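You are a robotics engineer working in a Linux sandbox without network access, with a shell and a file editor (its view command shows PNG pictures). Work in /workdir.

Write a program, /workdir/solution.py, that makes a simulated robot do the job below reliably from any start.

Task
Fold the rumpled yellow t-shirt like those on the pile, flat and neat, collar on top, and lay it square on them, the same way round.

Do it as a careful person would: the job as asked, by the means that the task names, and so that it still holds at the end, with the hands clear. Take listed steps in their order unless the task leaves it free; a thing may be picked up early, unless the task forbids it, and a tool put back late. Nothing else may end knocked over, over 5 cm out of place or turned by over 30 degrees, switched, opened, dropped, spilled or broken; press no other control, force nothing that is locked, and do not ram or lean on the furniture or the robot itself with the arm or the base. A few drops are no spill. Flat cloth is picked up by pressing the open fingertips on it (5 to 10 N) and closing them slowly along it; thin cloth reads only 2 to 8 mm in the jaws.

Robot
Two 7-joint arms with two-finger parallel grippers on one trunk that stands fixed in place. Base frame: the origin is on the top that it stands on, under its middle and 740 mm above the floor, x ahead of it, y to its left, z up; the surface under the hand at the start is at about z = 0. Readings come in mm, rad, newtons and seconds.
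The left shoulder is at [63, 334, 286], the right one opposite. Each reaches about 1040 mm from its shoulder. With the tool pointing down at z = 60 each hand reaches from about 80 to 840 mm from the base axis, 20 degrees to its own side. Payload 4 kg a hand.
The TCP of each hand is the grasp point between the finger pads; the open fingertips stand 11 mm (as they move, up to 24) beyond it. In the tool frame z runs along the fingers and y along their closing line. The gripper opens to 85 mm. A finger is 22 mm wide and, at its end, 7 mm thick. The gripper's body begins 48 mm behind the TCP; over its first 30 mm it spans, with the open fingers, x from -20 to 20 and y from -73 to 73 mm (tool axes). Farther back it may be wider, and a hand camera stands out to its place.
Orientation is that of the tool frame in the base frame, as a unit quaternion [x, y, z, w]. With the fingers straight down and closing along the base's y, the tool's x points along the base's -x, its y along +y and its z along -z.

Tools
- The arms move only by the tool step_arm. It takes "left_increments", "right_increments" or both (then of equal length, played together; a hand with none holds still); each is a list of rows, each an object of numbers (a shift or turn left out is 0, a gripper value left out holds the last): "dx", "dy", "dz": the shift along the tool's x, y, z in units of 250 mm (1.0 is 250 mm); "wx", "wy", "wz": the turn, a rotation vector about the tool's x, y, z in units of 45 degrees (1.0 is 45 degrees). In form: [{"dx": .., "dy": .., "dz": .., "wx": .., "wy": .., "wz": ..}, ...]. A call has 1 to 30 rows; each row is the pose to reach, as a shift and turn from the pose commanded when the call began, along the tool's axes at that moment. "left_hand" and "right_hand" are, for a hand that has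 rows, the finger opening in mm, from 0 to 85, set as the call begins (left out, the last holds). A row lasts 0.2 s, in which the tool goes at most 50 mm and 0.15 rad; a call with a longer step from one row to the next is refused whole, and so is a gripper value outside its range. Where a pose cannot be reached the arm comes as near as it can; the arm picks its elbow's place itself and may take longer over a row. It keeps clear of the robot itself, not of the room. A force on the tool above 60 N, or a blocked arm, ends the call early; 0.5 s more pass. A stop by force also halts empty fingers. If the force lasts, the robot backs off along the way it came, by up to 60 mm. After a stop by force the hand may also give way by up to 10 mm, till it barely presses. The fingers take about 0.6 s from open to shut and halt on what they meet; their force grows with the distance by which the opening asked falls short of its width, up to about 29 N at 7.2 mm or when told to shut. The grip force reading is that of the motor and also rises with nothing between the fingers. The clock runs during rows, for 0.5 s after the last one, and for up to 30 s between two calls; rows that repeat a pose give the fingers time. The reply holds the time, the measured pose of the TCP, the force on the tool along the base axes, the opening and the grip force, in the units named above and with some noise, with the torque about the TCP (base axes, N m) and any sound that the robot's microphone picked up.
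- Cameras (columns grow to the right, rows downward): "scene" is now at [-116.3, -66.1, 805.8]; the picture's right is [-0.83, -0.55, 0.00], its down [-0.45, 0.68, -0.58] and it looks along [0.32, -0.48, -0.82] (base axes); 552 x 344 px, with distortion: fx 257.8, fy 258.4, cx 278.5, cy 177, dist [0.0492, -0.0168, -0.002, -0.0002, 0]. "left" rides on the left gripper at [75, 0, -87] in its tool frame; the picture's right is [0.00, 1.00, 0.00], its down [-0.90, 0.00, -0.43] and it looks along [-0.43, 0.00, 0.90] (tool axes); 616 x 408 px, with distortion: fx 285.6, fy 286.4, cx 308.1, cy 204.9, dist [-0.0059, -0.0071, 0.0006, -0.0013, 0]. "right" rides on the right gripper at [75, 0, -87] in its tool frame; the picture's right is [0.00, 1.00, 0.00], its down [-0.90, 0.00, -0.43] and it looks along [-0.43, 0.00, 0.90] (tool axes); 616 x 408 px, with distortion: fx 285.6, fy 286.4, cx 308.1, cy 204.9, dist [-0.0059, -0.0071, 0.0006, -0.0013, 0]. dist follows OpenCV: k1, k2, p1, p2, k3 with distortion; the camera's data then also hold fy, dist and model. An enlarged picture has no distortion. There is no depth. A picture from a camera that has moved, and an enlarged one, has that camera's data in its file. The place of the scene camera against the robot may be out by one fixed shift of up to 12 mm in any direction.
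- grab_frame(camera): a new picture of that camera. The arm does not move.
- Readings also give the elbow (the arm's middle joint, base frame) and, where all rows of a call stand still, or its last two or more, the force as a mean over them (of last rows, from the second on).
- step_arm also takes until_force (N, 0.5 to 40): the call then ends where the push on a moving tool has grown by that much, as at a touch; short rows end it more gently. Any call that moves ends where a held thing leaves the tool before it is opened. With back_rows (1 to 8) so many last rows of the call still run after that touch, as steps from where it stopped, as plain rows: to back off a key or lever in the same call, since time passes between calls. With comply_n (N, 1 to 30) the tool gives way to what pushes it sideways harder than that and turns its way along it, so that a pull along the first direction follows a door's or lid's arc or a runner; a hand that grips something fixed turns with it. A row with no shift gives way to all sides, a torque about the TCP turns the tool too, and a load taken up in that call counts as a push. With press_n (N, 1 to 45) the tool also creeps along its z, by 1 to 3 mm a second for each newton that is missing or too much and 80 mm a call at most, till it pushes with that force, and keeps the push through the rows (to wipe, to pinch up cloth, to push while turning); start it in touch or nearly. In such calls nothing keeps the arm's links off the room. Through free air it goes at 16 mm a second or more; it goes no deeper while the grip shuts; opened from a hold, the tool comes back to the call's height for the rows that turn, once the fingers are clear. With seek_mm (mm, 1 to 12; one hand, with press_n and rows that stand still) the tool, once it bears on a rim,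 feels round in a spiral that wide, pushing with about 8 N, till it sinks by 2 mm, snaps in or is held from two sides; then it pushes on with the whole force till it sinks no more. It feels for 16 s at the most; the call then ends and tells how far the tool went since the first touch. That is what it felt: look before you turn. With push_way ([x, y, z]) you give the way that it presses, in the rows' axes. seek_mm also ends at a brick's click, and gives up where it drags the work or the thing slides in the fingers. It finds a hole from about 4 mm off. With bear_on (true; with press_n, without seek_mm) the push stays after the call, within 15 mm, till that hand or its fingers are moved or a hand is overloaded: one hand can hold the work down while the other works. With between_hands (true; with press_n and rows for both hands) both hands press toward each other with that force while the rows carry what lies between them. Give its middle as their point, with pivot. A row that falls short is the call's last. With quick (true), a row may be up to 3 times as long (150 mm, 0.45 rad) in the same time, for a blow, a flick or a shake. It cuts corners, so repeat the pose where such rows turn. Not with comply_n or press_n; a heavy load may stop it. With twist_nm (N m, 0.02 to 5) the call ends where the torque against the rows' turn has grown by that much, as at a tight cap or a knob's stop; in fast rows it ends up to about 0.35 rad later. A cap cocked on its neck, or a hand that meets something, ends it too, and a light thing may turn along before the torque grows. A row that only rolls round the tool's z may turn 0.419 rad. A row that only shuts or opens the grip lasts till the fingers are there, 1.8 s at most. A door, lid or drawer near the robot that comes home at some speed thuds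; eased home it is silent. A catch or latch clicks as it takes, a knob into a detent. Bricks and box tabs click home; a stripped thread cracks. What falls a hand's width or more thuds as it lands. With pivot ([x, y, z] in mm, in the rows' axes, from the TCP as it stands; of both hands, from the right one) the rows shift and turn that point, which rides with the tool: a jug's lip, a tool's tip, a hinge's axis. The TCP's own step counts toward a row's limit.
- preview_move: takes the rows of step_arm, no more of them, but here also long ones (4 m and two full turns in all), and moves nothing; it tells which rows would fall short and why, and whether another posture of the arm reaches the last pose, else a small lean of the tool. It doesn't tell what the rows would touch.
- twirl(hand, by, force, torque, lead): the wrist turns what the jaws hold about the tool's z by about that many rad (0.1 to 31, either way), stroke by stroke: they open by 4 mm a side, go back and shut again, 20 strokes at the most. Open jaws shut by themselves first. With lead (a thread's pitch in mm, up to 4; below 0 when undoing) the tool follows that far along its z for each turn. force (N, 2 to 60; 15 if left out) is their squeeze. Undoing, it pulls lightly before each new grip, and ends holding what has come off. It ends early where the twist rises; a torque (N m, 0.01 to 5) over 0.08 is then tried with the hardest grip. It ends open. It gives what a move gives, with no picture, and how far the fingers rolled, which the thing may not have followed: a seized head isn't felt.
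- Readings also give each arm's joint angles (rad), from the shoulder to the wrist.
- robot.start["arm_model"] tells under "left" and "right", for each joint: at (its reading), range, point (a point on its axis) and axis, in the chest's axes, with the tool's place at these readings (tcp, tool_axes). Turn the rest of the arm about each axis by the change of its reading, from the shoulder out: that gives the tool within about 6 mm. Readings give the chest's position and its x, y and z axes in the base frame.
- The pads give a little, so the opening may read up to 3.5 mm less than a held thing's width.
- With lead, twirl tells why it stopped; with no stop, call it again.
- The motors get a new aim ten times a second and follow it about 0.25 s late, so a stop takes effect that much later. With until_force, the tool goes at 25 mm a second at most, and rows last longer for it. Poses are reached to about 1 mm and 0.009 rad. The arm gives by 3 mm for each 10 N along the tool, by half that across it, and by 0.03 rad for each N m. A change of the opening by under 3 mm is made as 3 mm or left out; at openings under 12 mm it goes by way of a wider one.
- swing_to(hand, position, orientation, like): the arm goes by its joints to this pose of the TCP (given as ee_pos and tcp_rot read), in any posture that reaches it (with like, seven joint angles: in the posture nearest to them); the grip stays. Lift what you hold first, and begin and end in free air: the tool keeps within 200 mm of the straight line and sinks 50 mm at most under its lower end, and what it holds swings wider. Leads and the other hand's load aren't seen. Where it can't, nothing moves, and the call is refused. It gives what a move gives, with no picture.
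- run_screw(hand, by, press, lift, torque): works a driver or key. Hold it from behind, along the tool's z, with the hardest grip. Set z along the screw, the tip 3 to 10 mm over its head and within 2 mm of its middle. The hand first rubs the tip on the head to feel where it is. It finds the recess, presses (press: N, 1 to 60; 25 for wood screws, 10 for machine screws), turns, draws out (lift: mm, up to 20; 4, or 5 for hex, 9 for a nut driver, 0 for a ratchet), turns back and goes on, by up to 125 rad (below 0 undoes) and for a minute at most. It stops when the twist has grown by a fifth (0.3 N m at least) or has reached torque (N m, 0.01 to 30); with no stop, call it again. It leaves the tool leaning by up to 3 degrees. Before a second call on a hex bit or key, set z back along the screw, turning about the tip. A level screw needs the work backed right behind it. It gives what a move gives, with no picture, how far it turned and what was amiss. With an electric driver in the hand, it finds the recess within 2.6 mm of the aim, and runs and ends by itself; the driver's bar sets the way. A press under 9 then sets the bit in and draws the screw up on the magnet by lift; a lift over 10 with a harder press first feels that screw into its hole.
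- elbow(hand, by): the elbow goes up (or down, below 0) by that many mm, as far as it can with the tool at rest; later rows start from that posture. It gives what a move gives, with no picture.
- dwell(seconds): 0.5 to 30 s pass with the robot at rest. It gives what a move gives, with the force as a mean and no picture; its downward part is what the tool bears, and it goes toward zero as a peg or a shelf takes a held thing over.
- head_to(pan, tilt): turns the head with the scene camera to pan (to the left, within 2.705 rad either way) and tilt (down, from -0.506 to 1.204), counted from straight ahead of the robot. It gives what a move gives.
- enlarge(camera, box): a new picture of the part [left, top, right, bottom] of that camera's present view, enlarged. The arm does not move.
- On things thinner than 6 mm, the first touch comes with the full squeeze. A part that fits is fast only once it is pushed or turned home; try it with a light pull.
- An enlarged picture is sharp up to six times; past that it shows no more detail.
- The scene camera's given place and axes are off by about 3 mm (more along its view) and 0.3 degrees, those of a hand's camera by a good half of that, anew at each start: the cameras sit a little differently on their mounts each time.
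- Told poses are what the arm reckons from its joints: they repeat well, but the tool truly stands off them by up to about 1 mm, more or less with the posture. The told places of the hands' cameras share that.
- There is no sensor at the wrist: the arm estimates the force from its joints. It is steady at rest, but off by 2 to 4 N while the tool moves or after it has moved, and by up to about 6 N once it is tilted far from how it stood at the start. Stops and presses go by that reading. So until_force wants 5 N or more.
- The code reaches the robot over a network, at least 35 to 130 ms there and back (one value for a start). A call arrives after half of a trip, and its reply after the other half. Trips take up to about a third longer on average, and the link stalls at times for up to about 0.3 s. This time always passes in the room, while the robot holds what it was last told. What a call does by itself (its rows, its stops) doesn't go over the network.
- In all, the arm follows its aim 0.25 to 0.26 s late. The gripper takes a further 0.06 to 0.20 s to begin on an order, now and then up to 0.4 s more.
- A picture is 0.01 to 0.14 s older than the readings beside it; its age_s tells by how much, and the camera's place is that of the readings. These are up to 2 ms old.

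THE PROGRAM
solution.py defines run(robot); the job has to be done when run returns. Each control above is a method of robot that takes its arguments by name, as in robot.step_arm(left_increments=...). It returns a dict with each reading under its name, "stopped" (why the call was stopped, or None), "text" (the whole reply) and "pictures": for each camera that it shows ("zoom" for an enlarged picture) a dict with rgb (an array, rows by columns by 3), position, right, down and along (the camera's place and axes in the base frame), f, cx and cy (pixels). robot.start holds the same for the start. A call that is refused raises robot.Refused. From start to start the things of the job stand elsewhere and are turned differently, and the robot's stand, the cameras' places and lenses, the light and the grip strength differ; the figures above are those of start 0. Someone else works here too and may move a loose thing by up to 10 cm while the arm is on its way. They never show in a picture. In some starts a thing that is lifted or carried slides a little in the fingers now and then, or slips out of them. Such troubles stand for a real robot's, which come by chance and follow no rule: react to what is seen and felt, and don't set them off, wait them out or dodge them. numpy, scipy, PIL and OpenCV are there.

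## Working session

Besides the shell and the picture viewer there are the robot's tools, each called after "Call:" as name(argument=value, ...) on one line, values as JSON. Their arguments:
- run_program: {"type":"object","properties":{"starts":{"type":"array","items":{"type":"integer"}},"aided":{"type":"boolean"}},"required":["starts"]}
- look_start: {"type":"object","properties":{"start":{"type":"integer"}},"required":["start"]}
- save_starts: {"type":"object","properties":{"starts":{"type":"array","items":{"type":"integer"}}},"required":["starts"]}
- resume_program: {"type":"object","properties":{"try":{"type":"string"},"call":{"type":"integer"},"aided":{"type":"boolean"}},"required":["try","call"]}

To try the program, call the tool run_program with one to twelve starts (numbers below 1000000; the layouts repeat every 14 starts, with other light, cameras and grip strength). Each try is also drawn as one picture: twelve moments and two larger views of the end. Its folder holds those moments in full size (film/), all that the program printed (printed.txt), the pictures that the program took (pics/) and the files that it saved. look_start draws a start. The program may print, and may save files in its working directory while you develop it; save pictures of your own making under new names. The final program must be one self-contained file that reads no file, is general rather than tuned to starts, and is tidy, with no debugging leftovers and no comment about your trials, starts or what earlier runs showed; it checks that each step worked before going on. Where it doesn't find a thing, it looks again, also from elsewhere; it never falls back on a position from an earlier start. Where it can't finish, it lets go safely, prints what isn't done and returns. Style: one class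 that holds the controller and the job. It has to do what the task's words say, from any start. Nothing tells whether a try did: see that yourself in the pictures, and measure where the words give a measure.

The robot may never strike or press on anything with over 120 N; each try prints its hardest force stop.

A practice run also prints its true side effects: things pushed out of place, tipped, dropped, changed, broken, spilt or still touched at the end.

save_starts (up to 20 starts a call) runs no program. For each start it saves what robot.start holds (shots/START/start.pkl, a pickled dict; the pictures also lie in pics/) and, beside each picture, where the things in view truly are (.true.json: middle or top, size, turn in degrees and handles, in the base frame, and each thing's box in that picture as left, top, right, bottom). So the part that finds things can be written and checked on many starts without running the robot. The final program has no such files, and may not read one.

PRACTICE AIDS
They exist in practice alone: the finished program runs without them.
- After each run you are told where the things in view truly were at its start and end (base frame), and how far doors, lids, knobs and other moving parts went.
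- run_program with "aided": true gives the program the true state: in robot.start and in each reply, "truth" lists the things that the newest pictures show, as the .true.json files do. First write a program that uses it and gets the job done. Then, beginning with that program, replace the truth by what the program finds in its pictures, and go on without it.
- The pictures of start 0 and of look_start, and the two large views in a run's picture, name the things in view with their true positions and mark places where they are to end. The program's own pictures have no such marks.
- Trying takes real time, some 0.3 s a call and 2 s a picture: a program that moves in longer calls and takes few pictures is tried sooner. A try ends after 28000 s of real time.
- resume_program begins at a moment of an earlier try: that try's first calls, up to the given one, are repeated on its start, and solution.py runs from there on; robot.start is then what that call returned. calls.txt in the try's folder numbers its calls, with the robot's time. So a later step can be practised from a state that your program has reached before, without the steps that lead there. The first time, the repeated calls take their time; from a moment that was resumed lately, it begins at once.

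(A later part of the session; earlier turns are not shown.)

```bash
cd /workdir; sed -n 480,930p dev/core.py
```

```text
        hue = 2 * green - red - blue
        ink = hue < np.median(hue[yellow > 0]) - 0.45
        rim = cv2.dilate(yellow, disc(8))
        inside, outside = (cv2.GaussianBlur(view * part[..., None], (0, 0), 6)
                           / (cv2.GaussianBlur(part, (0, 0), 6)[..., None] + 1e-6)
                           for part in (np.float32(yellow), np.float32(1 - rim)))
        contrast = inside - outside
        rim &= (((view - (inside + outside) / 2) * contrast).sum(-1) > 0) & (norm(contrast) > 60) & (yellowness > level - 0.6)
        cloth = cv2.morphologyEx(cv2.morphologyEx(yellow | rim, cv2.MORPH_OPEN, disc(3)), cv2.MORPH_CLOSE, disc(10))
        things = []
        for contour in cv2.findContours(cloth, cv2.RETR_EXTERNAL, cv2.CHAIN_APPROX_NONE)[0]:
            if cv2.contourArea(contour) * CELL ** 2 > 12000:
                mask = cv2.drawContours(np.zeros_like(cloth), [contour], 0, 1, -1)
                outline = ORIGIN + CELL * contour[:, 0]
                printed = self.cells[(cv2.erode(mask, disc(10)) > 0) & ink]
                box = cv2.minAreaRect(outline.astype(np.float32))
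                things.append(SimpleNamespace(
                    mask=mask, outline=outline, area=mask.sum() * CELL ** 2, box=box, view=view,
                    middle=np.array(cv2.minEnclosingCircle(outline.astype(np.float32))[0]),
                    squareness=mask.sum() * CELL ** 2 / np.prod(box[1]), ink=len(printed) * CELL ** 2,
                    emblem=printed.mean(0) if len(printed) > 40 else None))
        return sorted(things, key=lambda thing: -thing.area)

    def look_at(self, point, height, back):
        """A picture of a point from the nearer hand's camera, with the hand this high and this far back."""
        hand = self.nearer_hand(point)
        azimuth, distance = self.azimuth(hand, point), norm(point - self.shoulder[hand][:2])
        radius = max(distance - back, 240)
        aim = 0.25 + np.arctan2(distance - radius - 30, height + 110)
        poses = np.array([[*(self.shoulder[hand][:2] + radius * unit(azimuth)), height, azimuth + np.pi, *(lean * unit(azimuth))]
                          for lean in np.linspace(aim, aim + 0.35, 8)])
        pose, perch = poses[np.argmin(self.posture(hand, poses)[1])], self.perch_pose(hand, azimuth)
        self.park(OTHER[hand])
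        self.swing(hand, perch)
        self.follow({hand: [pose]}, 110, 85)
        self.stay([hand])
        picture = self.picture(hand)
        self.follow({hand: [perch]}, 110)
        return picture

    def sweep(self):
        """Pictures of the table from the head, with both arms turned out of the way."""
        for h in HANDS:
            self.park(h, 1.2)
        for pan, tilt in ((0, 1.05), (0.7, 1.0), (-0.7, 1.0), (0, 0.7), (1.4, 1.0), (-1.4, 1.0)):
            self.command("head_to", pan=pan, tilt=tilt)
            yield self.picture("scene")

    def map_table(self, picture, shirt):
        """Maps the bare table: the smooth stretch of the picture on which the shirt lies."""
        view, seen = self.overhead(picture, 0)
        coarse, fine = (np.log(cv2.medianBlur(view.astype(np.uint8), size) + np.float32(45)) for size in (11, 5))
        coarse = cv2.GaussianBlur(coarse, (0, 0), 1.5)
        slope = np.hypot(cv2.Sobel(coarse, -1, 1, 0), cv2.Sobel(coarse, -1, 0, 1)).max(-1) / (8 * CELL)
        bare = ((slope < 0.012) & ((fine - coarse).max(-1) < 0.14) & seen).astype(np.uint8)
        for thing in self.yellow_things(picture, 0, self.pile_cells(60)):
            bare |= cv2.dilate(thing.mask, disc(34))
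        bases = np.min([norm(self.cells - self.shoulder[h][:2]) for h in HANDS], 0)
        bare[(bases < 170) | ((abs(self.cells[..., 1]) < 80) & (self.cells[..., 0] < 150))] = 1
        count, labels, stats, _ = cv2.connectedComponentsWithStats(1 - bare)
        bare[np.isin(labels, np.flatnonzero(stats[:, cv2.CC_STAT_AREA] * CELL ** 2 < 250))] = 1
        labels = cv2.connectedComponents(cv2.morphologyEx(bare, cv2.MORPH_OPEN, disc(45)))[1]
        bare = labels == np.bincount(labels[(shirt.mask > 0) & (labels > 0)], minlength=2).argmax()
        self.lanes = depth_map(bare | self.pile_cells(35))
        self.map_pile()

    def map_pile(self):
        self.room = np.minimum(self.lanes, depth_map(~self.pile_cells(20)))
        bases = np.array([norm(self.cells - self.shoulder[h][:2]) for h in HANDS])
        self.floor_cost = np.float32(
            excess(25 - self.room) + 0.4 * excess(190 - bases.min(0)) + 0.1 * excess(bases.max(0) - 760)
            + 3 * excess(80 - norm(self.cells)) + excess(40 - self.cells[..., 0]))

    def pile_cells(self, margin):
        local = to_frame(self.pile.frame, self.cells)
        return (abs(local) < self.pile.size / 2 + margin).all(-1)

    @staticmethod
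    def packet_frame(thing, toward):
        """Middle, collar direction and size of a folded shirt whose collar points about that way."""
        middle, size, angle = thing.box
        quarter = int(round(wrap(toward - np.radians(angle)) / (np.pi / 2)))
        return (np.array([*middle, wrap(np.radians(angle) + quarter * np.pi / 2)]),
                np.array(size if quarter % 2 else size[::-1]) + CELL / 2)

    def survey(self):
        pictures, piles, heaps = [], [], []
        for picture in self.sweep():
            pictures.append(picture)
            for thing in self.yellow_things(picture, 30):
                if norm(thing.middle) < 1150:
                    (piles if thing.squareness > 0.84 and thing.ink > 600 else heaps).append((picture, thing))
            if piles:
                pile = max(piles, key=lambda found: found[1].area)[1]
                heaps = [found for found in heaps if norm(found[1].middle - pile.middle) > 120]
                if heaps:
                    break
        else:
            raise Trouble("the shirt or the pile was not found")
        self.measure_pile(pile.middle)
        shirt = max(heaps, key=lambda found: found[1].area)[1]
        self.shirt_at = shirt.middle
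        self.map_table(pictures[0], shirt)

    def view_pile(self, near, top, without=None, back=130):
        for height in (400, 480):
            picture = self.look_at(near, max(height, back), back)
            for thing in self.yellow_things(picture, top, without):
                if thing.emblem is not None and thing.squareness > 0.75 and norm(thing.middle - near) < 250:
                    return picture, thing
        raise Trouble("the pile is not where it should be")

    def measure_pile(self, near):
        """Measures the pile from above; two views of its print give its height."""
        top = 30
        (picture, pile), (other, aslant) = self.view_pile(near, top), self.view_pile(near, top, back=480)
        eyes = np.array([picture["position"], other["position"]])
        parallax = np.subtract(*((eyes[:, :2] - [pile.emblem, aslant.emblem]) / (eyes[:, 2:] - top)))
        top = float(np.clip(top + (aslant.emblem - pile.emblem) @ parallax / (parallax @ parallax), 15, 150))
        pile = min(self.yellow_things(picture, top), key=lambda thing: norm(thing.middle - pile.middle))
        frame, size = self.packet_frame(pile, bearing(np.array(pile.box[0]) - pile.emblem))
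        self.pile = SimpleNamespace(frame=frame, size=size + 4, top=top, ink=pile.ink, emblem=to_frame(frame, pile.emblem))

    def locate_pile(self, without=None):
        pile = self.view_pile(self.pile.frame[:2], self.pile.top + 14 * self.laden, without)[1]
        self.pile.frame = self.packet_frame(pile, self.pile.frame[2])[0]
        self.map_pile()
        return pile

    def find_shirt(self, height=5, view_from=PERCH_Z):
        """Looks where the shirt should be, and else for it with the head."""
        for attempt in range(4):
            things = self.yellow_things(self.look_at(self.shirt_at, view_from, view_from / 3), height, self.pile_cells(22))
            if things:
                offset, self.shirt_at = norm(things[0].middle - self.shirt_at), things[0].middle
                if offset < 70 or attempt > 1:
                    things[0].depth = depth_map(things[0].mask)
                    return things[0]
            else:
                for picture in self.sweep():
                    things = self.yellow_things(picture, 25, self.pile_cells(45))
                    if things:
                        self.shirt_at = things[0].middle
                        break
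        raise Trouble("the shirt was not found")

    @staticmethod
    def tips(shirt):
        """The corners that stand out of the shirt's outline: place, direction and fill, sharpest first."""
        weights = disc(36).astype(np.float32)
        fill = sample(cv2.filter2D(shirt.mask.astype(np.float32), -1, weights / weights.sum()), shirt.outline)
        hull = cv2.convexHull(shirt.outline.astype(np.float32))
        found = []
        for i in np.argsort(fill):
            point = shirt.outline[i]
            if (fill[i] < 0.43 and all(norm(point - tip.point) > 50 for tip in found)
                    and cv2.pointPolygonTest(hull, tuple(map(float, point)), True) < 15):
                ring = unit(np.arange(36) * np.pi / 18)
                inward = (ring * sample(shirt.mask, point + 28 * ring)[:, None]).sum(0)
                found.append(SimpleNamespace(point=point, line=bearing(-inward), fill=fill[i]))
        return found

    @staticmethod
    def pattern(left=1000, right=1000):
        """Outline of the flat shirt, cut off where its sides are folded in."""
        half = np.array(HALF_SHIRT, float)
        corners = np.r_[half, half[-2::-1] * [-1, 1], half[:1]]
        run = np.r_[0, np.cumsum(norm(np.diff(corners, axis=0)))]
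        points = np.c_[tuple(np.interp(np.arange(0, run[-1], 12), run, c) for c in corners.T)]
        points[:, 0] = np.clip(points[:, 0], -right, left)
        return points

    def fit(self, shirt, pattern, guess=None):
        """The frame in which the pattern best matches the shirt, and how far its points lie off."""
        def misfit(place):
            return np.log1p((sample(shirt.depth, to_table(place / [1, 1, 200], pattern)) / 8) ** 2).mean()

        centre, along = self.cells[shirt.mask > 0].mean(0), 218
        starts = [np.array([*(centre - along * unit(a)), 200 * a]) for a in np.arange(36) * np.pi / 18]
        starts = sorted(starts, key=misfit)[:5] if guess is None else [guess * [1, 1, 200]]
        best = min((minimize(misfit, start, method="Nelder-Mead",
                             options={"initial_simplex": start + 15 * np.r_[np.zeros((1, 3)), np.eye(3)],
                                      "xatol": 0.3, "fatol": 1e-3}) for start in starts), key=lambda r: r.fun)
        frame = best.x / [1, 1, 200]
        frame[2] = wrap(frame[2])
        return frame, sample(shirt.depth, to_table(frame, pattern))

    # ------------------------------------------------------------------ spreading

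    @staticmethod
    def pair_tracks(starts, stations):
        """Tracks of two hands that go from their starts through stations (x, y, z, angle, span).

        x, y is the middle between the hands and angle the direction from the right to the left one.
        """
        gap = np.subtract(starts["left"], starts["right"])[:2]
        first = np.pi / 2 + wrap(bearing(gap) - np.pi / 2)
        last = np.array([*np.add(starts["left"], starts["right"])[:3] / 2, first, norm(gap)])
        tracks = {h: [starts[h]] for h in HANDS}
        for station in np.array(stations, float):
            for share in np.linspace(0, 1, int(abs(station[3] - last[3]) / 0.5) + 2)[1:]:
                x, y, z, angle, span = last + share * (station - last)
                for h in HANDS:
                    tracks[h].append((*([x, y] + SIDE[h] * span / 2 * unit(angle)), z, starts[h][3] + angle - first))
            last = station
        return tracks

    @staticmethod
    def slope(end, heading, length):
        """Points down which a hanging shirt is lowered, so that it comes to lie behind the end."""
        points = [(length + 40, length + 55), (length + 10, length - 10), (length - 50, length - 40), (20, 50), (0, 32)]
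        return [(*(end - back * unit(heading)), z) for back, z in points]

    def strain(self, hand, points):
        """Rough cost of bringing a hand to these points."""
        own, other = (norm(points - self.shoulder[h][:2]) for h in (hand, OTHER[hand]))
        return (0.5 * excess(240 - own) + 0.1 * excess(own - 680) + 0.3 * excess(290 - other)
                + excess(170 - norm(points)))

    def lay_places(self, width, length, ways):
        """The best few places (cost, end, heading) for laying a cloth of this size on the bare table.

        For each heading, ways tells where the hands are from the middle of the end.
        """
        ends = self.cells[::12, ::12][self.floor_cost[::12, ::12] < 5]
        patch = np.array(list(itertools.product(np.linspace(-width / 2, width / 2, 13), np.linspace(-length, 30, 13))))
        places = []
        for heading, hands in ways.items():
            points = ends[:, None] + to_table(np.array([0, 0, heading]), patch)
            floor = np.minimum(sample(self.floor_cost, points), 200)
            intrusion = excess(22 - sample(self.room, points).min(1))
            costs = 4 * floor.mean(1) + 3 * intrusion + 2 * (norm(points.mean(1) - self.work_middle) / 100) ** 2
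            costs += sum(2 * excess(65 - sample(self.room, ends + offset)) for offset in hands.values())
            ranks = costs + sum(self.strain(h, ends + offset) + 0.3 * self.strain(h, ends + offset - length * unit(heading))
                                for h, offset in hands.items())
            for _ in range(3):
                best = np.argmin(ranks)
                places.append((ranks[best], costs[best], ends[best], heading))
                ranks = ranks + 1e4 * (norm(ends - ends[best]) < 50)
        return [place[1:] for place in sorted(places, key=lambda place: place[0])[:16]]

    def plan_lay(self, tracks):
        return self.plan({h: [*track, *self.way_up(h, track[-1])] for h, track in tracks.items()}, holding=True)

    def choose_tip(self, shirt, tips):
        """A grip on a sharp corner of the shirt that is in easy reach."""
        grips = [(self.tip_grip(tip), tip.fill) for tip in tips]
        inner = self.cells[shirt.depth > min(12, shirt.depth.max() - 1)]
        grips += [((*point, TOUCH_Z, bearing(point - shirt.middle)), 1) for point in self.random.choice(inner, 3)]
        return min(grips, key=lambda grip: self.choose_hand(grip[0])[0] + 60 * grip[1] + 12 * self.random.random())[0]

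    def choose_hand(self, grip):
        return min((self.plan_visit({h: [grip]}, leave=False).cost, h) for h in HANDS)

    def draw_out(self, grip):
        """Lifts the shirt with one hand and lays it down stretched out behind that hand."""
        hand, best = self.choose_hand(grip)[1], None
        for cost, end, heading in self.lay_places(200, 500, {a: {hand: 0} for a in np.arange(16) * np.pi / 8}):
            line = grip[3] + wrap(self.azimuth(hand, end) - self.azimuth(hand, grip))
            plan = self.plan_visit({hand: [grip, (*grip[:2], grip[2] + 200, grip[3]),
                                           *((*point, line) for point in self.slope(end, heading, 490))]})
            if best is None or plan.cost + cost < best[0]:
                best = plan.cost + cost, plan, end - 230 * unit(heading)
        _, plan, middle = best
        if plan.cost > 4 * FEASIBLE:
            raise Trouble("the shirt is out of reach")
        self.pinch(plan, 40)
        self.carry_out(plan, 3, -4)
        self.shirt_at = middle
        self.release(plan, 40)

    @staticmethod
    def tip_grip(tip):
        return (*(tip.point - 19 * unit(tip.line)), TOUCH_Z, tip.line)

    def work_stations(self, span):
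        """Stations through which the hem is led to lay the shirt on the working place."""
        points = self.slope(to_table(self.work, (0, 14)), self.work[2] + np.pi, LENGTH)
        return [(*point, self.work[2] + np.pi / 2, span) for point in points]

    def plan_lift(self, left, right, slack=4, to_work=False):
        """Plans to pinch the shirt at two places and to hang it from them over the middle of the table.

        With to_work, the plan allows for laying it on the working place afterwards.
        """
        gap = np.subtract(left, right)[:2]
        angle, span = np.pi / 2 + wrap(bearing(gap) - np.pi / 2), norm(gap) - slack
        if abs(angle - np.pi / 2) > 2.0:
            return SimpleNamespace(cost=np.inf)
        stations = [(*np.add(left, right)[:2] / 2, 70, angle, span), (*self.work_middle, 490, np.pi / 2, span)]
        starts = {"left": left, "right": right}
        plan = self.plan_visit(self.pair_tracks(starts, stations + self.work_stations(span) * to_work), leave=False)
        plan.marks = plan.marks[:3 + len(self.pair_tracks(starts, stations)["left"])]
        return plan

    def lift(self, plan, opening, stretch):
        """Hangs the shirt from both hands, with stretch just short of taut; returns their distance."""
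        self.pinch(plan, opening)
        self.carry_out(plan, 3, -1)
        if stretch:
            gap = (self.pose["left"] - self.pose["right"])[:2]
            way = {h: SIDE[h] * np.r_[gap / norm(gap), 0, 0, 0, 0] for h in HANDS}
            room = np.clip((540 - norm(gap)) / 2, 5, 145)
            self.step({h: [self.pose[h] + way[h] * d for d in np.linspace(0, room, int(room / 5) + 2)[1:]] for h in HANDS},
                      until_force=5.5)
            self.step({h: [self.pose[h] - stretch * way[h]] for h in HANDS})
        if not all(self.holds(h) for h in HANDS):
            raise Trouble("the shirt slipped out of the fingers")
        return norm((self.pose["left"] - self.pose["right"])[:2])

    def lay_down(self, span, length, ways, hem_at=None):
        """Lays the hanging shirt on the best free place, in one of the ways (hands' angle, heading).

        With hem_at (0 at the hands, 1 at the far end), the hem's corners are to be in easy reach next.
        """
        starts, best = {h: self.here(h) for h in HANDS}, None
        angles = {heading: angle for angle, heading in ways}
        hands = {heading: {h: SIDE[h] * span / 2 * unit(angle) for h in HANDS} for angle, heading in ways}
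        for cost, end, heading in self.lay_places(max(span + 30, 420), length, hands):
            plan = self.plan_lay(self.pair_tracks(
                starts, [(*p, angles[heading], span) for p in self.slope(end, heading, length)]))
            cost += plan.cost
            if hem_at is not None and (best is None or cost < best[0]):
                frame = np.array([*(end - hem_at * length * unit(heading)), heading + np.pi * (1 - hem_at)])
                corners = to_table(frame, [(HALF_BODY, 0), (-HALF_BODY, 0)])
                cost += min(self.plan_lift(*self.hem_grips(*corners), to_work=True).cost, 1000)
            if best is None or cost < best[0]:
                best = cost, plan, end - 0.45 * length * unit(heading)
        self.finish_lay(*best[1:])

    def finish_lay(self, plan, middle):
        if plan.cost > 2 * FEASIBLE:
            raise Trouble("there is no room to lay the shirt down")
        self.carry_out(plan, 0, -4)
        self.shirt_at = middle
        self.release(plan, 40)

    def find_hem(self, shirt, tips):
        """The two tips that look most like the hem's corners, left one first, and how well they do."""
        inner = np.array(list(itertools.product(np.linspace(-0.44, 0.44, 9), np.linspace(20, 200, 7))))
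        outer = np.r_[[(u, -30) for u in np.linspace(-0.5, 0.5, 9)],
                      [(u, v) for u in (-0.62, 0.62) for v in np.linspace(10, 170, 6)]]
        best = 0, None
        for left, right in itertools.permutations(tips, 2):
            span = norm(left.point - right.point)
            if 250 < span < 345:
                frame = np.array([*(left.point + right.point) / 2, bearing(left.point - right.point) - np.pi / 2])
                covered, spilled = (sample(shirt.mask, to_table(frame, part * [span, 1])).mean() for part in (inner, outer))
                score = covered - spilled - abs(span - 2 * HALF_BODY + 6) / 400
                if score > best[0]:
                    best = score, (left.point, right.point)
        return best

    def find_shoulders(self, shirt, tips):
        """The frame of a shirt whose sleeves and shoulders lie spread out, or None."""
        pattern = self.pattern()
        chest = np.array(list(itertools.product(np.linspace(-130, 130, 7), np.linspace(270, 370, 4))))
        best = 9.5, None
        for left, right in itertools.permutations(tips, 2):
            if 380 < norm(left.point - right.point) < 530:
                angle = bearing(left.point - right.point) - np.pi / 2
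                guess = np.array([*((left.point + right.point) / 2 - 310 * unit(angle)), angle])
                frame, off = self.fit(shirt, pattern[pattern[:, 1] > 300], guess)
                misfit = np.percentile(abs(off), 80) + 100 * (1 - sample(shirt.mask, to_table(frame, chest)).mean())
                if misfit < best[0]:
                    best = misfit, frame
        return best[1]

    def overlap(self, shirt, frame):
        """The share of their joint area that the shirt has in common with the flat pattern in this frame."""
        corners = np.int32(np.round((to_table(frame, self.pattern()) - ORIGIN) / CELL))
        flat = cv2.fillPoly(np.zeros_like(shirt.mask), [corners], 1)
        return (flat & shirt.mask).sum() / (flat | shirt.mask).sum()

    def hem_corners(self, local):
        return np.array([self.extreme(local, (side, -1.2)) for side in (1, -1)])

    def flaws(self, shirt, frame):
        """The frame of the opened shirt, and by how many mm its parts fall short of lying flat."""
        pattern = self.pattern()
        sides = pattern[(abs(pattern[:, 0]) == HALF_BODY) & (pattern[:, 1] > 65) & (pattern[:, 1] < 215)]
        top = pattern[(abs(pattern[:, 0]) < 125) & (pattern[:, 1] > 300)]
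        frame, off = self.fit(shirt, np.r_[sides, top], frame)
        local = to_frame(frame, shirt.outline)
        hem = local[(local[:, 1] < 150) & (abs(local[:, 0]) < 135), 1]
        upper = local[local[:, 1] > 215, 0]
        corners = -sample(shirt.depth, to_table(frame, [(HALF_BODY, 0), (-HALF_BODY, 0)]))
        return frame, SimpleNamespace(sides=abs(off[:len(sides)]).max(), top=abs(off[len(sides):]).max(),
                                      hem=max(np.percentile(hem, 80) if len(hem) else 150, corners.max() - 10),
                                      sleeves=240 - min(upper.max(initial=0), -upper.min(initial=0)))

    @staticmethod
    def hem_grips(left, right):
        frame = np.array([*right, bearing(left - right) - np.pi / 2])
        return [(*to_table(frame, (u, 9)), TOUCH_Z, frame[2] + np.pi) for u in (norm(left - right) - 10, 10)]

    @staticmethod
    def shoulder_grips(shirt, frame):
        local = to_frame(frame, shirt.outline)
        points = [local[np.argmin(abs(local[:, 0] - s * 140) - 0.3 * local[:, 1])] - (s * 5, 12) for s in (1, -1)]
        return [(*to_table(frame, p), TOUCH_Z, frame[2] + s * 0.45) for s, p in zip((1, -1), points)]

    def lay_face_down(self, grips, by_hem, face_up, stretch):
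        """Lifts the opened shirt by its hem or shoulders, left grip first, and lays it face down.

        Where the arms would cross, it is laid sideways for the next lift. Returns the name of
        the move, or None if the grips are out of reach.
        """
        wanted, slack = grips[::-1] if face_up else grips, 5 if by_hem else 8
        plan = self.plan_lift(*wanted, slack)
        direct = plan.cost < 0.6 * FEASIBLE
        if not direct:
            other = self.plan_lift(*wanted[::-1], slack)
            direct = plan.cost < other.cost
            plan = plan if direct else other
        if plan.cost > FEASIBLE:
            return None
        if direct and by_hem:
            onward = self.plan_lift(*wanted, slack, to_work=True)
            plan = onward if onward.cost < plan.cost + 2 * FEASIBLE else plan
        span = self.lift(plan, 32, 10 * stretch)
        if direct and by_hem:
            plan = self.plan_lay(self.pair_tracks({h: self.here(h) for h in HANDS}, self.work_stations(span)))
            if span < 350 and plan.cost < 2 * FEASIBLE:
                self.finish_lay(plan, to_table(self.work, (0, 220)))
                return HEM_TO_WORK
        angles = np.linspace(0.1, np.pi - 0.1, 11) if direct else np.array([-0.25, 0, 0.15, np.pi - 0.15, np.pi, np.pi + 0.25])
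        headings = angles + np.pi / 2 * (1 if direct == by_hem else -1)
        self.lay_down(span, LENGTH if by_hem else 390, list(zip(angles, headings)), 0 if by_hem else 1)
        return HEM if by_hem else SHOULDERS

    def smooth(self, shirt, frame, flaws, moves):
        """Lifts the opened shirt by the end that lies better, so that the other end falls straight."""
        recent = [{HEM: True, HEM_TO_WORK: True, SHOULDERS: False}.get(move) for move in moves[-2:]]
        by_hem = flaws.hem < 22 or flaws.top > (30 if recent[-1:] == [True] else 13)
        if recent == [by_hem] * 2 and moves[-1] != HEM or moves[-3:] == [HEM] * 3:
            by_hem = not by_hem
        if moves[-1:] == [MISHAP] and self.random.random() < 0.5:
            by_hem = not by_hem
        corners = to_table(frame, self.hem_corners(to_frame(frame, shirt.outline)))
        for end in (by_hem, not by_hem):
            grips = self.hem_grips(*corners) if end else self.shoulder_grips(shirt, frame)
            stretch = norm(corners[0] - corners[1]) < 300 if end else flaws.top > 15
            move = self.lay_face_down(grips, end, shirt.ink > 1500, stretch)
            if move:
                return move
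        return None

    def open_up(self, shirt, moves):
        """Lifts the rumpled shirt by its shoulders or hem if they show, else by two tips or by one."""
        tips, last = self.tips(shirt), moves[-1] if moves else MISHAP
```

```bash
cd /workdir; sed -n 930,1400p dev/core.py
```

```text
        tips, last = self.tips(shirt), moves[-1] if moves else MISHAP
        face_up, move, held = shirt.ink > 1500, None, self.released
        if last not in (MISHAP, SHOULDERS):
            frame = self.find_shoulders(shirt, tips)
            if frame is not None:
                move = self.lay_face_down(self.shoulder_grips(shirt, frame), False, face_up, False)
        if last in (HEM, HEM_TO_WORK):
            # The hem was held away from its seams: the next hold is at the other end.
            across = unit(bearing(held[0] - held[1]) + np.pi / 2)
            tips = [tip for tip in tips if abs((tip.point - held[0]) @ across) > 200] or tips
        elif last != MISHAP and not move:
            likeness, hem = self.find_hem(shirt, tips)
            if likeness > 0.76:
                move = self.lay_face_down(self.hem_grips(*hem), True, face_up, norm(hem[0] - hem[1]) < 300)
        if move:
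            return move
        if last != MISHAP and moves[-3:] != [PAIR] * 3:
            plan = self.choose_pair(tips, held if last in (PAIR, SHOULDERS) else None)
            if plan:
                span, angles = self.lift(plan, 38, 6), np.pi / 2 + np.linspace(-1.2, 1.2, 9)
                self.lay_down(span, 330 if span > 430 else 420, [(a, a + s * np.pi / 2) for a in angles for s in (1, -1)])
                return PAIR
        self.draw_out(self.choose_tip(shirt, tips))
        return TIP

    def spread_out(self):
        """Lifts and lays the shirt until it lies flat, face down, on the working place."""
        moves = []
        for _ in range(LIFTS):
            shirt = self.find_shirt()
            frame, move = self.fit(shirt, self.pattern())[0], None
            try:
                if self.overlap(shirt, frame) > 0.76 and moves[-2:] != [MISHAP] * 2:
                    frame, flaws = self.flaws(shirt, frame)
                    slack = 2 * (moves.count(HEM_TO_WORK) - 1)
                    if (moves[-1:] == [HEM_TO_WORK] and shirt.ink < 300 and max(flaws.sides, flaws.top) < 12 + slack
                            and flaws.hem < 18 + 3 * slack and flaws.sleeves < 58 + 2 * slack
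                            and abs(wrap(frame[2] - self.work[2])) < 0.4):
                        return shirt, frame
                    move = self.smooth(shirt, frame, flaws, moves)
                moves.append(move or self.open_up(shirt, moves))
            except Trouble as trouble:
                print(f"Trying again: {trouble}.")
                self.let_go()
                moves.append(MISHAP)
        raise Trouble("the shirt would not lie flat")

    def choose_pair(self, tips, held):
        """Plans the next lift of a shirt whose hem does not show: by its ends, or else by a fresh tip."""
        pairs = []
        for a, b in itertools.combinations(tips, 2):
            span = norm(a.point - b.point)
            if held is None:
                merit = span / 4 if span > 200 else -np.inf
            else:
                across = unit(bearing(held[0] - held[1]) + np.pi / 2)
                old, fresh = sorted((a, b), key=lambda tip: abs((tip.point - held[0]) @ across))
                merit = abs((fresh.point - held[0]) @ across) / 4 - abs(span - 340) / 12 if span > 220 else -np.inf
                merit += 25 * (norm(held - old.point).min() < 60)
            if merit > -np.inf:
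                pairs.append((merit - 80 * (a.fill + b.fill) + 8 * self.random.random(), a, b))
        plans = [(merit, self.plan_lift(*map(self.tip_grip, order))) for merit, a, b in sorted(pairs, key=lambda pair: -pair[0])[:4]
                 for order in ((a, b), (b, a))]
        plans = [(plan.cost / 4 - merit, plan) for merit, plan in plans if plan.cost < FEASIBLE]
        return min(plans, key=lambda option: option[0])[1] if plans else None

    # -------------------------------------------------------------------- folding

    def plan_either_way(self, tracks, tilt=0.0):
        """Plans a visit of two tracks, giving each to the hand that suits it."""
        return min((self.plan_visit(dict(zip(HANDS, order)), tilt) for order in (tracks, tracks[::-1])),
                   key=lambda plan: plan.cost)

    @staticmethod
    def side_tracks(frame, side, grips, edges):
        """Arcs that carry the grips (u, v) over, so that the folded side's edge runs through edges (u)."""
        tracks = []
        for (u, v), edge in zip(grips, edges):
            crease = edge - side * 5
            arm = abs(u - crease)
            arc = [(arm, TOUCH_Z), (0.8 * arm, 26 + 0.45 * arm), (0.1 * arm, 26 + 0.8 * arm),
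                   (-0.6 * arm, 34 + 0.45 * arm), (8 - arm, 35)]
            tracks.append([(*to_table(frame, (crease + side * out, v)), z, frame[2] + side * np.pi / 2) for out, z in arc])
        return tracks

    def half_tracks(self, frame, grips, top):
        """Tracks that carry the hem's corners (u, v) up the back, leaving the pile's length below top (v)."""
        crease = top - self.pile.size[1] - 12
        tracks = []
        for u, v in grips:
            arm = crease - v
            arc = [(v, TOUCH_Z), (crease - 10, TOUCH_Z + 0.9 * arm), (crease + arm - 25, 80), (crease + arm, 48)]
            tracks.append([(*to_table(frame, (u, along)), z, frame[2] + np.pi) for along, z in arc])
        return tracks

    def choose_work_place(self):
        """Picks where the shirt is spread out: on bare table, with every fold in easy reach."""
        blurred = cv2.GaussianBlur(np.minimum(self.floor_cost, 60), (0, 0), 65)
        self.work_middle = self.cells.reshape(-1, 2)[np.argmin(blurred)]
        grips = [(s * u, v) for s in (1, -1) for u, v in ((142, 18), (175, 345))]
        hems = self.cells[::8, ::8][self.floor_cost[::8, ::8] < 5]
        places = []
        for angle in np.linspace(-1.5, 1.5, 13):
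            pinches = hems[:, None] + to_table(np.array([0, 0, angle]), grips)
            costs = self.site_costs(hems, angle) + (8 * excess(55 - sample(self.room, pinches))
                                                    + excess(165 - norm(pinches))).sum(1)
            for _ in range(3):
                best = np.argmin(costs)
                places.append((costs[best], np.array([*hems[best], angle])))
                costs = costs + 1e4 * (norm(hems - hems[best]) < 35)
        least = np.inf
        frames = [frame for _, frame in sorted(places, key=lambda place: place[0])[:18]]
        for _ in range(5):
            before = least
            for frame in frames:
                cost = self.site_costs(frame[None, :2], frame[2])[0]
                for step_cost in self.work_costs(frame):
                    cost += step_cost
                    if cost > least:
                        break
                else:
                    least, self.work = cost, frame
            if before - least < 8:
                return
            frames = self.work + np.r_[np.eye(3), -np.eye(3), [[1, 0, -1], [-1, 0, 1]]] * [14, 24, 0.06]

    def site_costs(self, hems, angle):
        """Costs of spreading the shirt out with its hem's middle at these places."""
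        points = hems[:, None] + to_table(np.array([0, 0, angle]), self.pattern())
        return (25 * np.minimum(sample(self.floor_cost, points), 200).mean(1) + 4 * abs(angle)
                + 2.5 * (norm(points.mean(1) - self.work_middle) / 100) ** 2
                + 12 * abs(wrap(angle + np.pi - self.pile.frame[2])))

    def work_costs(self, frame):
        """Costs of the folds and of the last lay, for a shirt in this frame."""
        half = self.pile.size[0] / 2
        yield self.plan_visit({h: [(*p, frame[2] + s * np.pi / 2) for p in self.slope(
            to_table(frame, (s * 135, 14)), frame[2] + np.pi, LENGTH)[::-1]] for h, s in SIDE.items()}).cost
        yield self.plan_either_way(self.half_tracks(frame, [(half - 16, 14), (16 - half, 14)], LENGTH), 0.1).cost
        for s in (1, -1):
            yield self.plan_side(frame, s, (s * 142, 18), [(s * 222, 318), (s * 175, 345)], [s * half] * 2).cost

    def plan_side(self, frame, side, hem, sleeves, edges):
        """Plans a side fold; the sleeve is gripped as far out as the reach allows."""
        best = None
        for sleeve in sleeves:
            loss = 0.6 * abs(sleeve[0] - sleeves[0][0])
            if best is None or loss < best.cost:
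                plan = self.plan_either_way(self.side_tracks(frame, side, [hem, sleeve], edges))
                plan.cost += loss
                best = plan if best is None or plan.cost < best.cost else best
        return best

    @staticmethod
    def extreme(local, way):
        """The point of an outline that lies farthest that way."""
        if not len(local):
            raise Trouble("the shirt has lost its shape")
        reach = local @ way / norm(np.asarray(way, float))
        return local[reach > reach.max() - 2].mean(0)

    @staticmethod
    def edge(local, side, low, high):
        """Where the outline runs on one side (u), between two values of v."""
        band = local[(local[:, 1] > low) & (local[:, 1] < high) & (side * local[:, 0] > 0), 0]
        if not len(band):
            raise Trouble("the shirt has lost its shape")
        return np.median(band)

    def fold(self, plan, opening, what):
        if plan.cost > 2 * FEASIBLE:
            raise Trouble(f"{what} is out of reach")
        self.pinch(plan, opening)
        self.carry_out(plan, 3, -4, 32)
        self.release(plan)

    def fold_sides(self, shirt, frame):
        """Folds both sides, with their sleeves, onto the back; returns the strip and its frame."""
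        half = self.pile.size[0] / 2
        for side in (1, -1):
            local = to_frame(frame, shirt.outline)
            hem = self.extreme(local, (side, -1.2)) + [-side * 15, 17]
            tip = self.extreme(local[abs(local[:, 1] - 320) < 25], (side, 0.3)) - [side * 17, 5]
            sleeves = [tip] + [local[np.argmin(abs(local[:, 0] - side * u) - 0.3 * local[:, 1])] - (0, 18)
                               for u in np.arange(side * tip[0] - 25, 160, -22)]
            edges = [side * half] * 2
            if side < 0:
                edges = [(self.edge(local, 1, *band) - 3 * half) / 2 for band in ((30, 100), (280, 360))]
            # A sleeve that lies tucked under comes out on top, pointing outward: it is folded farther in.
            edges[1] -= side * np.clip((190 - side * tip[0]) / 4, 0, 7)
            self.fold(self.plan_side(frame, side, hem, sleeves, edges), 26, "the side")
            pattern = self.pattern(half, half if side < 0 else 1000)
            self.shirt_at = to_table(frame, pattern).mean(0)
            shirt = self.find_shirt(8)
            frame = self.fit(shirt, pattern[abs(pattern[:, 0]) <= HALF_BODY], frame)[0]
            if (side * to_frame(frame, shirt.outline)[:, 0]).max() > half + 30:
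                raise Trouble("a side fold did not hold")
        return shirt, frame

    def fold_in_half(self, strip, frame):
        """Folds the hem up over the back; returns the packet, still face down, and its frame."""
        local = to_frame(frame, strip.outline)
        hem = np.median(local[(local[:, 1] < 60) & (abs(local[:, 0]) < 80), 1])
        grips = [(self.edge(local, side, hem + 15, hem + 70) - side * 17, hem + 14) for side in (1, -1)]
        self.fold(self.plan_either_way(self.half_tracks(frame, grips, local[:, 1].max()), 0.1), 38, "the hem")
        self.shirt_at = to_table(frame, (0, LENGTH - self.pile.size[1] / 2))
        return self.check_packet(frame[2])

    def check_packet(self, toward):
        packet = self.find_shirt(16, 400)
        frame, size = self.packet_frame(packet, toward)
        if abs(size - self.pile.size).max() > 40 or packet.squareness < 0.8:
            raise Trouble("the folded shirt is not neat")
        return packet, frame

    # ------------------------------------------------------------------- stacking

    def plan_push(self, frame, goal, laden):
        """Plans to slide the pile from one frame to another, with the open fingers against one side.

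        Beside a laden pile the hand stays upright, so that it keeps off the shirt on top.
        """
        shift = to_frame(frame, goal[:2])
        axis = np.argmax(abs(shift))
        side = -np.sign(shift[axis]) * np.eye(2)[axis]
        track = [(*to_table(at, side * (self.pile.size / 2 + gap)), PUSH_Z, goal[2] + axis * np.pi / 2, 0, 0 if laden else np.nan)
                 for at, gap in ((frame, 40), (goal, 11), (goal, 36))]
        return self.plan_visit({self.nearer_hand(np.add(track[0], track[1])[:2] / 2): track}, tall=-100)

    def push(self, goal):
        plan = self.plan_push(self.pile.frame, goal, self.laden)
        if plan.cost > 2 * FEASIBLE:
            raise Trouble("the side of the pile is out of reach")
        self.approach(plan, 85, True)
        self.carry_out(plan, 3, 4, 22)
        self.pile.frame = goal
        self.carry_out(plan, 4, 6, 35)
        self.carry_out(plan, 6, -1, 110)

    def slide(self, goal, without=None):
        """Pushes the pile until it is seen near the goal."""
        for _ in range(4):
            if norm(self.pile.frame[:2] - goal[:2]) < 28:
                return
            try:
                self.push(goal)
            except Trouble as trouble:
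                print(f"Trying again: {trouble}.")
                self.let_go()
            with suppress(Trouble):
                self.locate_pile(without)
        if norm(self.pile.frame[:2] - goal[:2]) > 42:
            raise Trouble("the pile would not slide")

    def return_pile(self):
        while self.way_back:
            self.slide(self.way_back[-1])
            self.way_back.pop()

    def fold_end_grips(self, packet, frame):
        local, grips = to_frame(frame, packet.outline), {}
        for h, side in SIDE.items():
            u = self.edge(local, side, local[:, 1].min() + 20, local[:, 1].min() + 70) - side * 16
            grips[h] = (*to_table(frame, (u, local[abs(local[:, 0] - u) < 10, 1].min() + 17)), TOUCH_Z, frame[2] + np.pi)
        return grips

    def plan_turn_over(self, grips, pile):
        """Plans to hang the packet from its folded end and to lay it face up on a pile in this frame."""
        gap, grasp = np.subtract(*grips.values())[:2], np.add(*grips.values())[:2] / 2
        angle, span = np.pi / 2 + wrap(bearing(gap) - np.pi / 2), norm(gap)
        stations = [(*(grasp + out * unit(angle - np.pi / 2)), z, angle, span) for out, z in ((15, 80), (125, 290))]
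        stations += [(*to_table(pile, (0, out - self.pile.size[1] / 2)), self.pile.top + z,
                      np.pi / 2 + wrap(pile[2] - np.pi), span)
                     for out, z in ((312, 300), (282, 250), (242, 222), (108, 115), (54, 71))]
        # Both hands lean alike, so that the packet hangs square between them.
        tracks = {h: [*track[:-4], *((*point, -lean) for point, lean in zip(track[-4:], (0.25, 0.25, 0.38, 0.48)))]
                  for h, track in self.pair_tracks(grips, stations).items()}
        return self.plan_visit(tracks, 0.12, tall=2 * LOW)

    def choose_route(self, packet, grips):
        """Frames through which the pile is slid, in one or two legs, to where both hands reach it."""
        home, size = self.pile.frame, self.pile.size
        rim = np.array(list(itertools.product(np.linspace(-0.5, 0.5, 5), repeat=2))) * size
        free = np.minimum(self.lanes, -packet.depth - 25)

        def leg(start, way, lengths):
            cost = 0
            for length in lengths:
                frame = start + [*length * unit(way), 0]
                room = sample(free, to_table(frame, rim)).min()
                if room < -15:
                    return
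                cost = max(cost, 2 * excess(15 - room))
                yield frame, cost + length / 60

        routes = []
        for way in home[2] + np.arange(4) * np.pi / 2:
            for corner, cost in leg(home, way, range(40, 500, 20)):
                routes.append((cost, [home, corner]))
                for side in (1, -1):
                    routes += [(cost + more + 8, [home, corner, berth])
                               for berth, more in leg(corner, way + side * np.pi / 2, range(60, 360, 30))]
        guesses = [cost + max(norm(to_table(route[-1], (0, -size[1] / 2)) - self.shoulder[h][:2]) for h in HANDS) / 8
                   for cost, route in routes]
        least, best = np.inf, None
        for i in np.argsort(guesses)[:200]:
            cost, route = routes[i]
            for start, goal in zip(route, route[1:]):
                cost += (self.plan_push(start, goal, False).cost + self.plan_push(goal, start, True).cost) / 3
            if cost < least:
                cost += self.plan_turn_over(grips, route[-1]).cost
            if cost < least:
                least, best = cost, route
        if least > 3 * FEASIBLE:
            raise Trouble("the pile cannot be brought within reach of both hands")
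        return best

    def turn_over(self, packet, frame):
        plan = self.plan_turn_over(self.fold_end_grips(packet, frame), self.pile.frame)
        if plan.cost > 3 * FEASIBLE:
            raise Trouble("the pile is out of reach")
        self.pinch(plan, 44)
        self.laden = True
        self.carry_out(plan, 3, -5, 32)
        if not all(self.holds(h) for h in HANDS):
            raise Trouble("the shirt slipped out of the fingers")
        self.carry_out(plan, -5, -4, 22)
        self.release(plan)

    def stack(self, packet, frame):
        """Slides the pile to where both hands reach it and turns the packet over onto it."""
        without = packet.depth > -18
        self.locate_pile(without)
        route = self.choose_route(packet, self.fold_end_grips(packet, frame))
        for start, goal in zip(route, route[1:]):
            self.way_back.append(start)
            self.slide(goal, without)
        for retry in (False, True):
            try:
                return self.turn_over(*(self.check_packet(frame[2]) if retry else (packet, frame)))
            except Trouble:
                if retry or self.laden:
                    raise
                self.let_go()

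    def misfit(self):
        """By how many mm the shirt on the pile is off the pile's outline, or its print off theirs."""
        stack = self.view_pile(self.pile.frame[:2], self.pile.top + 14)[1]
        if stack.ink < 0.8 * self.pile.ink:
            raise Trouble("the print of the shirt is not all on top")
        overhang = abs(to_frame(self.pile.frame, stack.outline)) - self.pile.size / 2
        return max(overhang.max(), abs(to_frame(self.pile.frame, stack.emblem) - self.pile.emblem).max())

    def clear_pile(self):
        """Takes the shirt off the pile, unless enough of it lies on the table to be taken there."""
        things = self.yellow_things(self.look_at(self.pile.frame[:2], PERCH_Z, 180), 5, self.pile_cells(45))
        if things:
            self.shirt_at = things[0].middle
        else:
            self.draw_out((*to_table(self.pile.frame, (0, self.pile.size[1] / 4)), TOUCH_Z + self.pile.top + 10,
                           self.pile.frame[2]))
        self.laden = False

    # ------------------------------------------------------------------- the job

    def attempt(self, tolerance):
        if self.laden:
            self.clear_pile()
        self.stack(*self.fold_in_half(*self.fold_sides(*self.spread_out())))
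        misfit = self.misfit()
        self.return_pile()
        size = self.packet_frame(self.locate_pile(), self.pile.frame[2])[1]
        if max(misfit, (size - self.pile.size).max() - 5) > tolerance:
            raise Trouble("the shirt does not lie square on the pile")

    def do_job(self):
        try:
            self.withdraw()
            self.survey()
            self.choose_work_place()
            for attempt in range(ATTEMPTS):
                try:
                    self.attempt(22 + 2 * attempt)
                    print("The shirt lies folded on the pile.")
                    return
                except Trouble as trouble:
                    print(f"Attempt {attempt + 1} failed: {trouble}.")
                    self.let_go()
                    self.return_pile()
            print("Not done: the shirt does not lie neatly folded on the pile.")
        except Trouble as trouble:
            print(f"Not done: {trouble}." + " The pile is not back in its place." * bool(self.way_back))
            with suppress(Trouble):
                self.let_go()


def run(robot):
    ShirtFolder(robot).do_job()
```

```bash
cd /workdir; ls; ls dev; cat dev/mk2.sh; cat dev/job33.py; cat dev/moves.sh; ls runs 2>/dev/null | tail -5
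```

```text
__pycache__
dev
pics
runs
shots
solution.py
start0
v
__pycache__
base.py
core.py
core_v1.py
core_v2.py
core_v3.py
core_v4.py
core_v5.py
dry.py
endv.py
job25.py
job29.py
job30.py
job31.py
job32.py
job33.py
last.sh
layv.py
mk.sh
mk2.sh
moves.sh
near.py
off.py
prof.py
shots.py
smoke.py
stackv.py
t1.py
t10.py
t11.py
t12.py
t13.py
t14.py
t15.py
t16.py
t17.py
t2.py
t3.py
t4.py
t5.py
t6.py
t7.py
t8.py
t9.py
viz.py
wrap.py
#!/bin/bash
# usage: mk2.sh <<< 'def job(f): ...'
cd /workdir; python3 - <<'P' > solution.py
s=open('dev/core.py').read()
print(s[:s.index("\n\ndef run(robot)")]+open('dev/wrap.py').read())
P
cat >> solution.py; python3 -m py_compile solution.py
def job(f):
    global ATTEMPTS, LIFTS
    ATTEMPTS, LIFTS = 1, 12
    f.do_job()
    f.look_at(f.pile.frame[:2], 400, 400)
#!/bin/bash
for d in /workdir/runs/$1_*; do echo "== $(basename $d): $(grep -E '< (smooth|open_up|misfit)|TROUBLE|> (fold_sides|stack|clear_pile)' $d/log.txt | sed -E 's/ +< (smooth) /S:/; s/ +< open_up //; s/, onto the working place| to work/W/; s/ +< misfit /misfit=/; s/.*> (fold_sides|stack|clear_pile).*/\1/; s/ +TROUBLE in ([a-z_]+).*/!\1/' | tr '\n' ' ') $(tail -1 $d/log.txt | cut -c1-9)"; done
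034_start36
034_start38
034_start39
034_start40
034_start41
```

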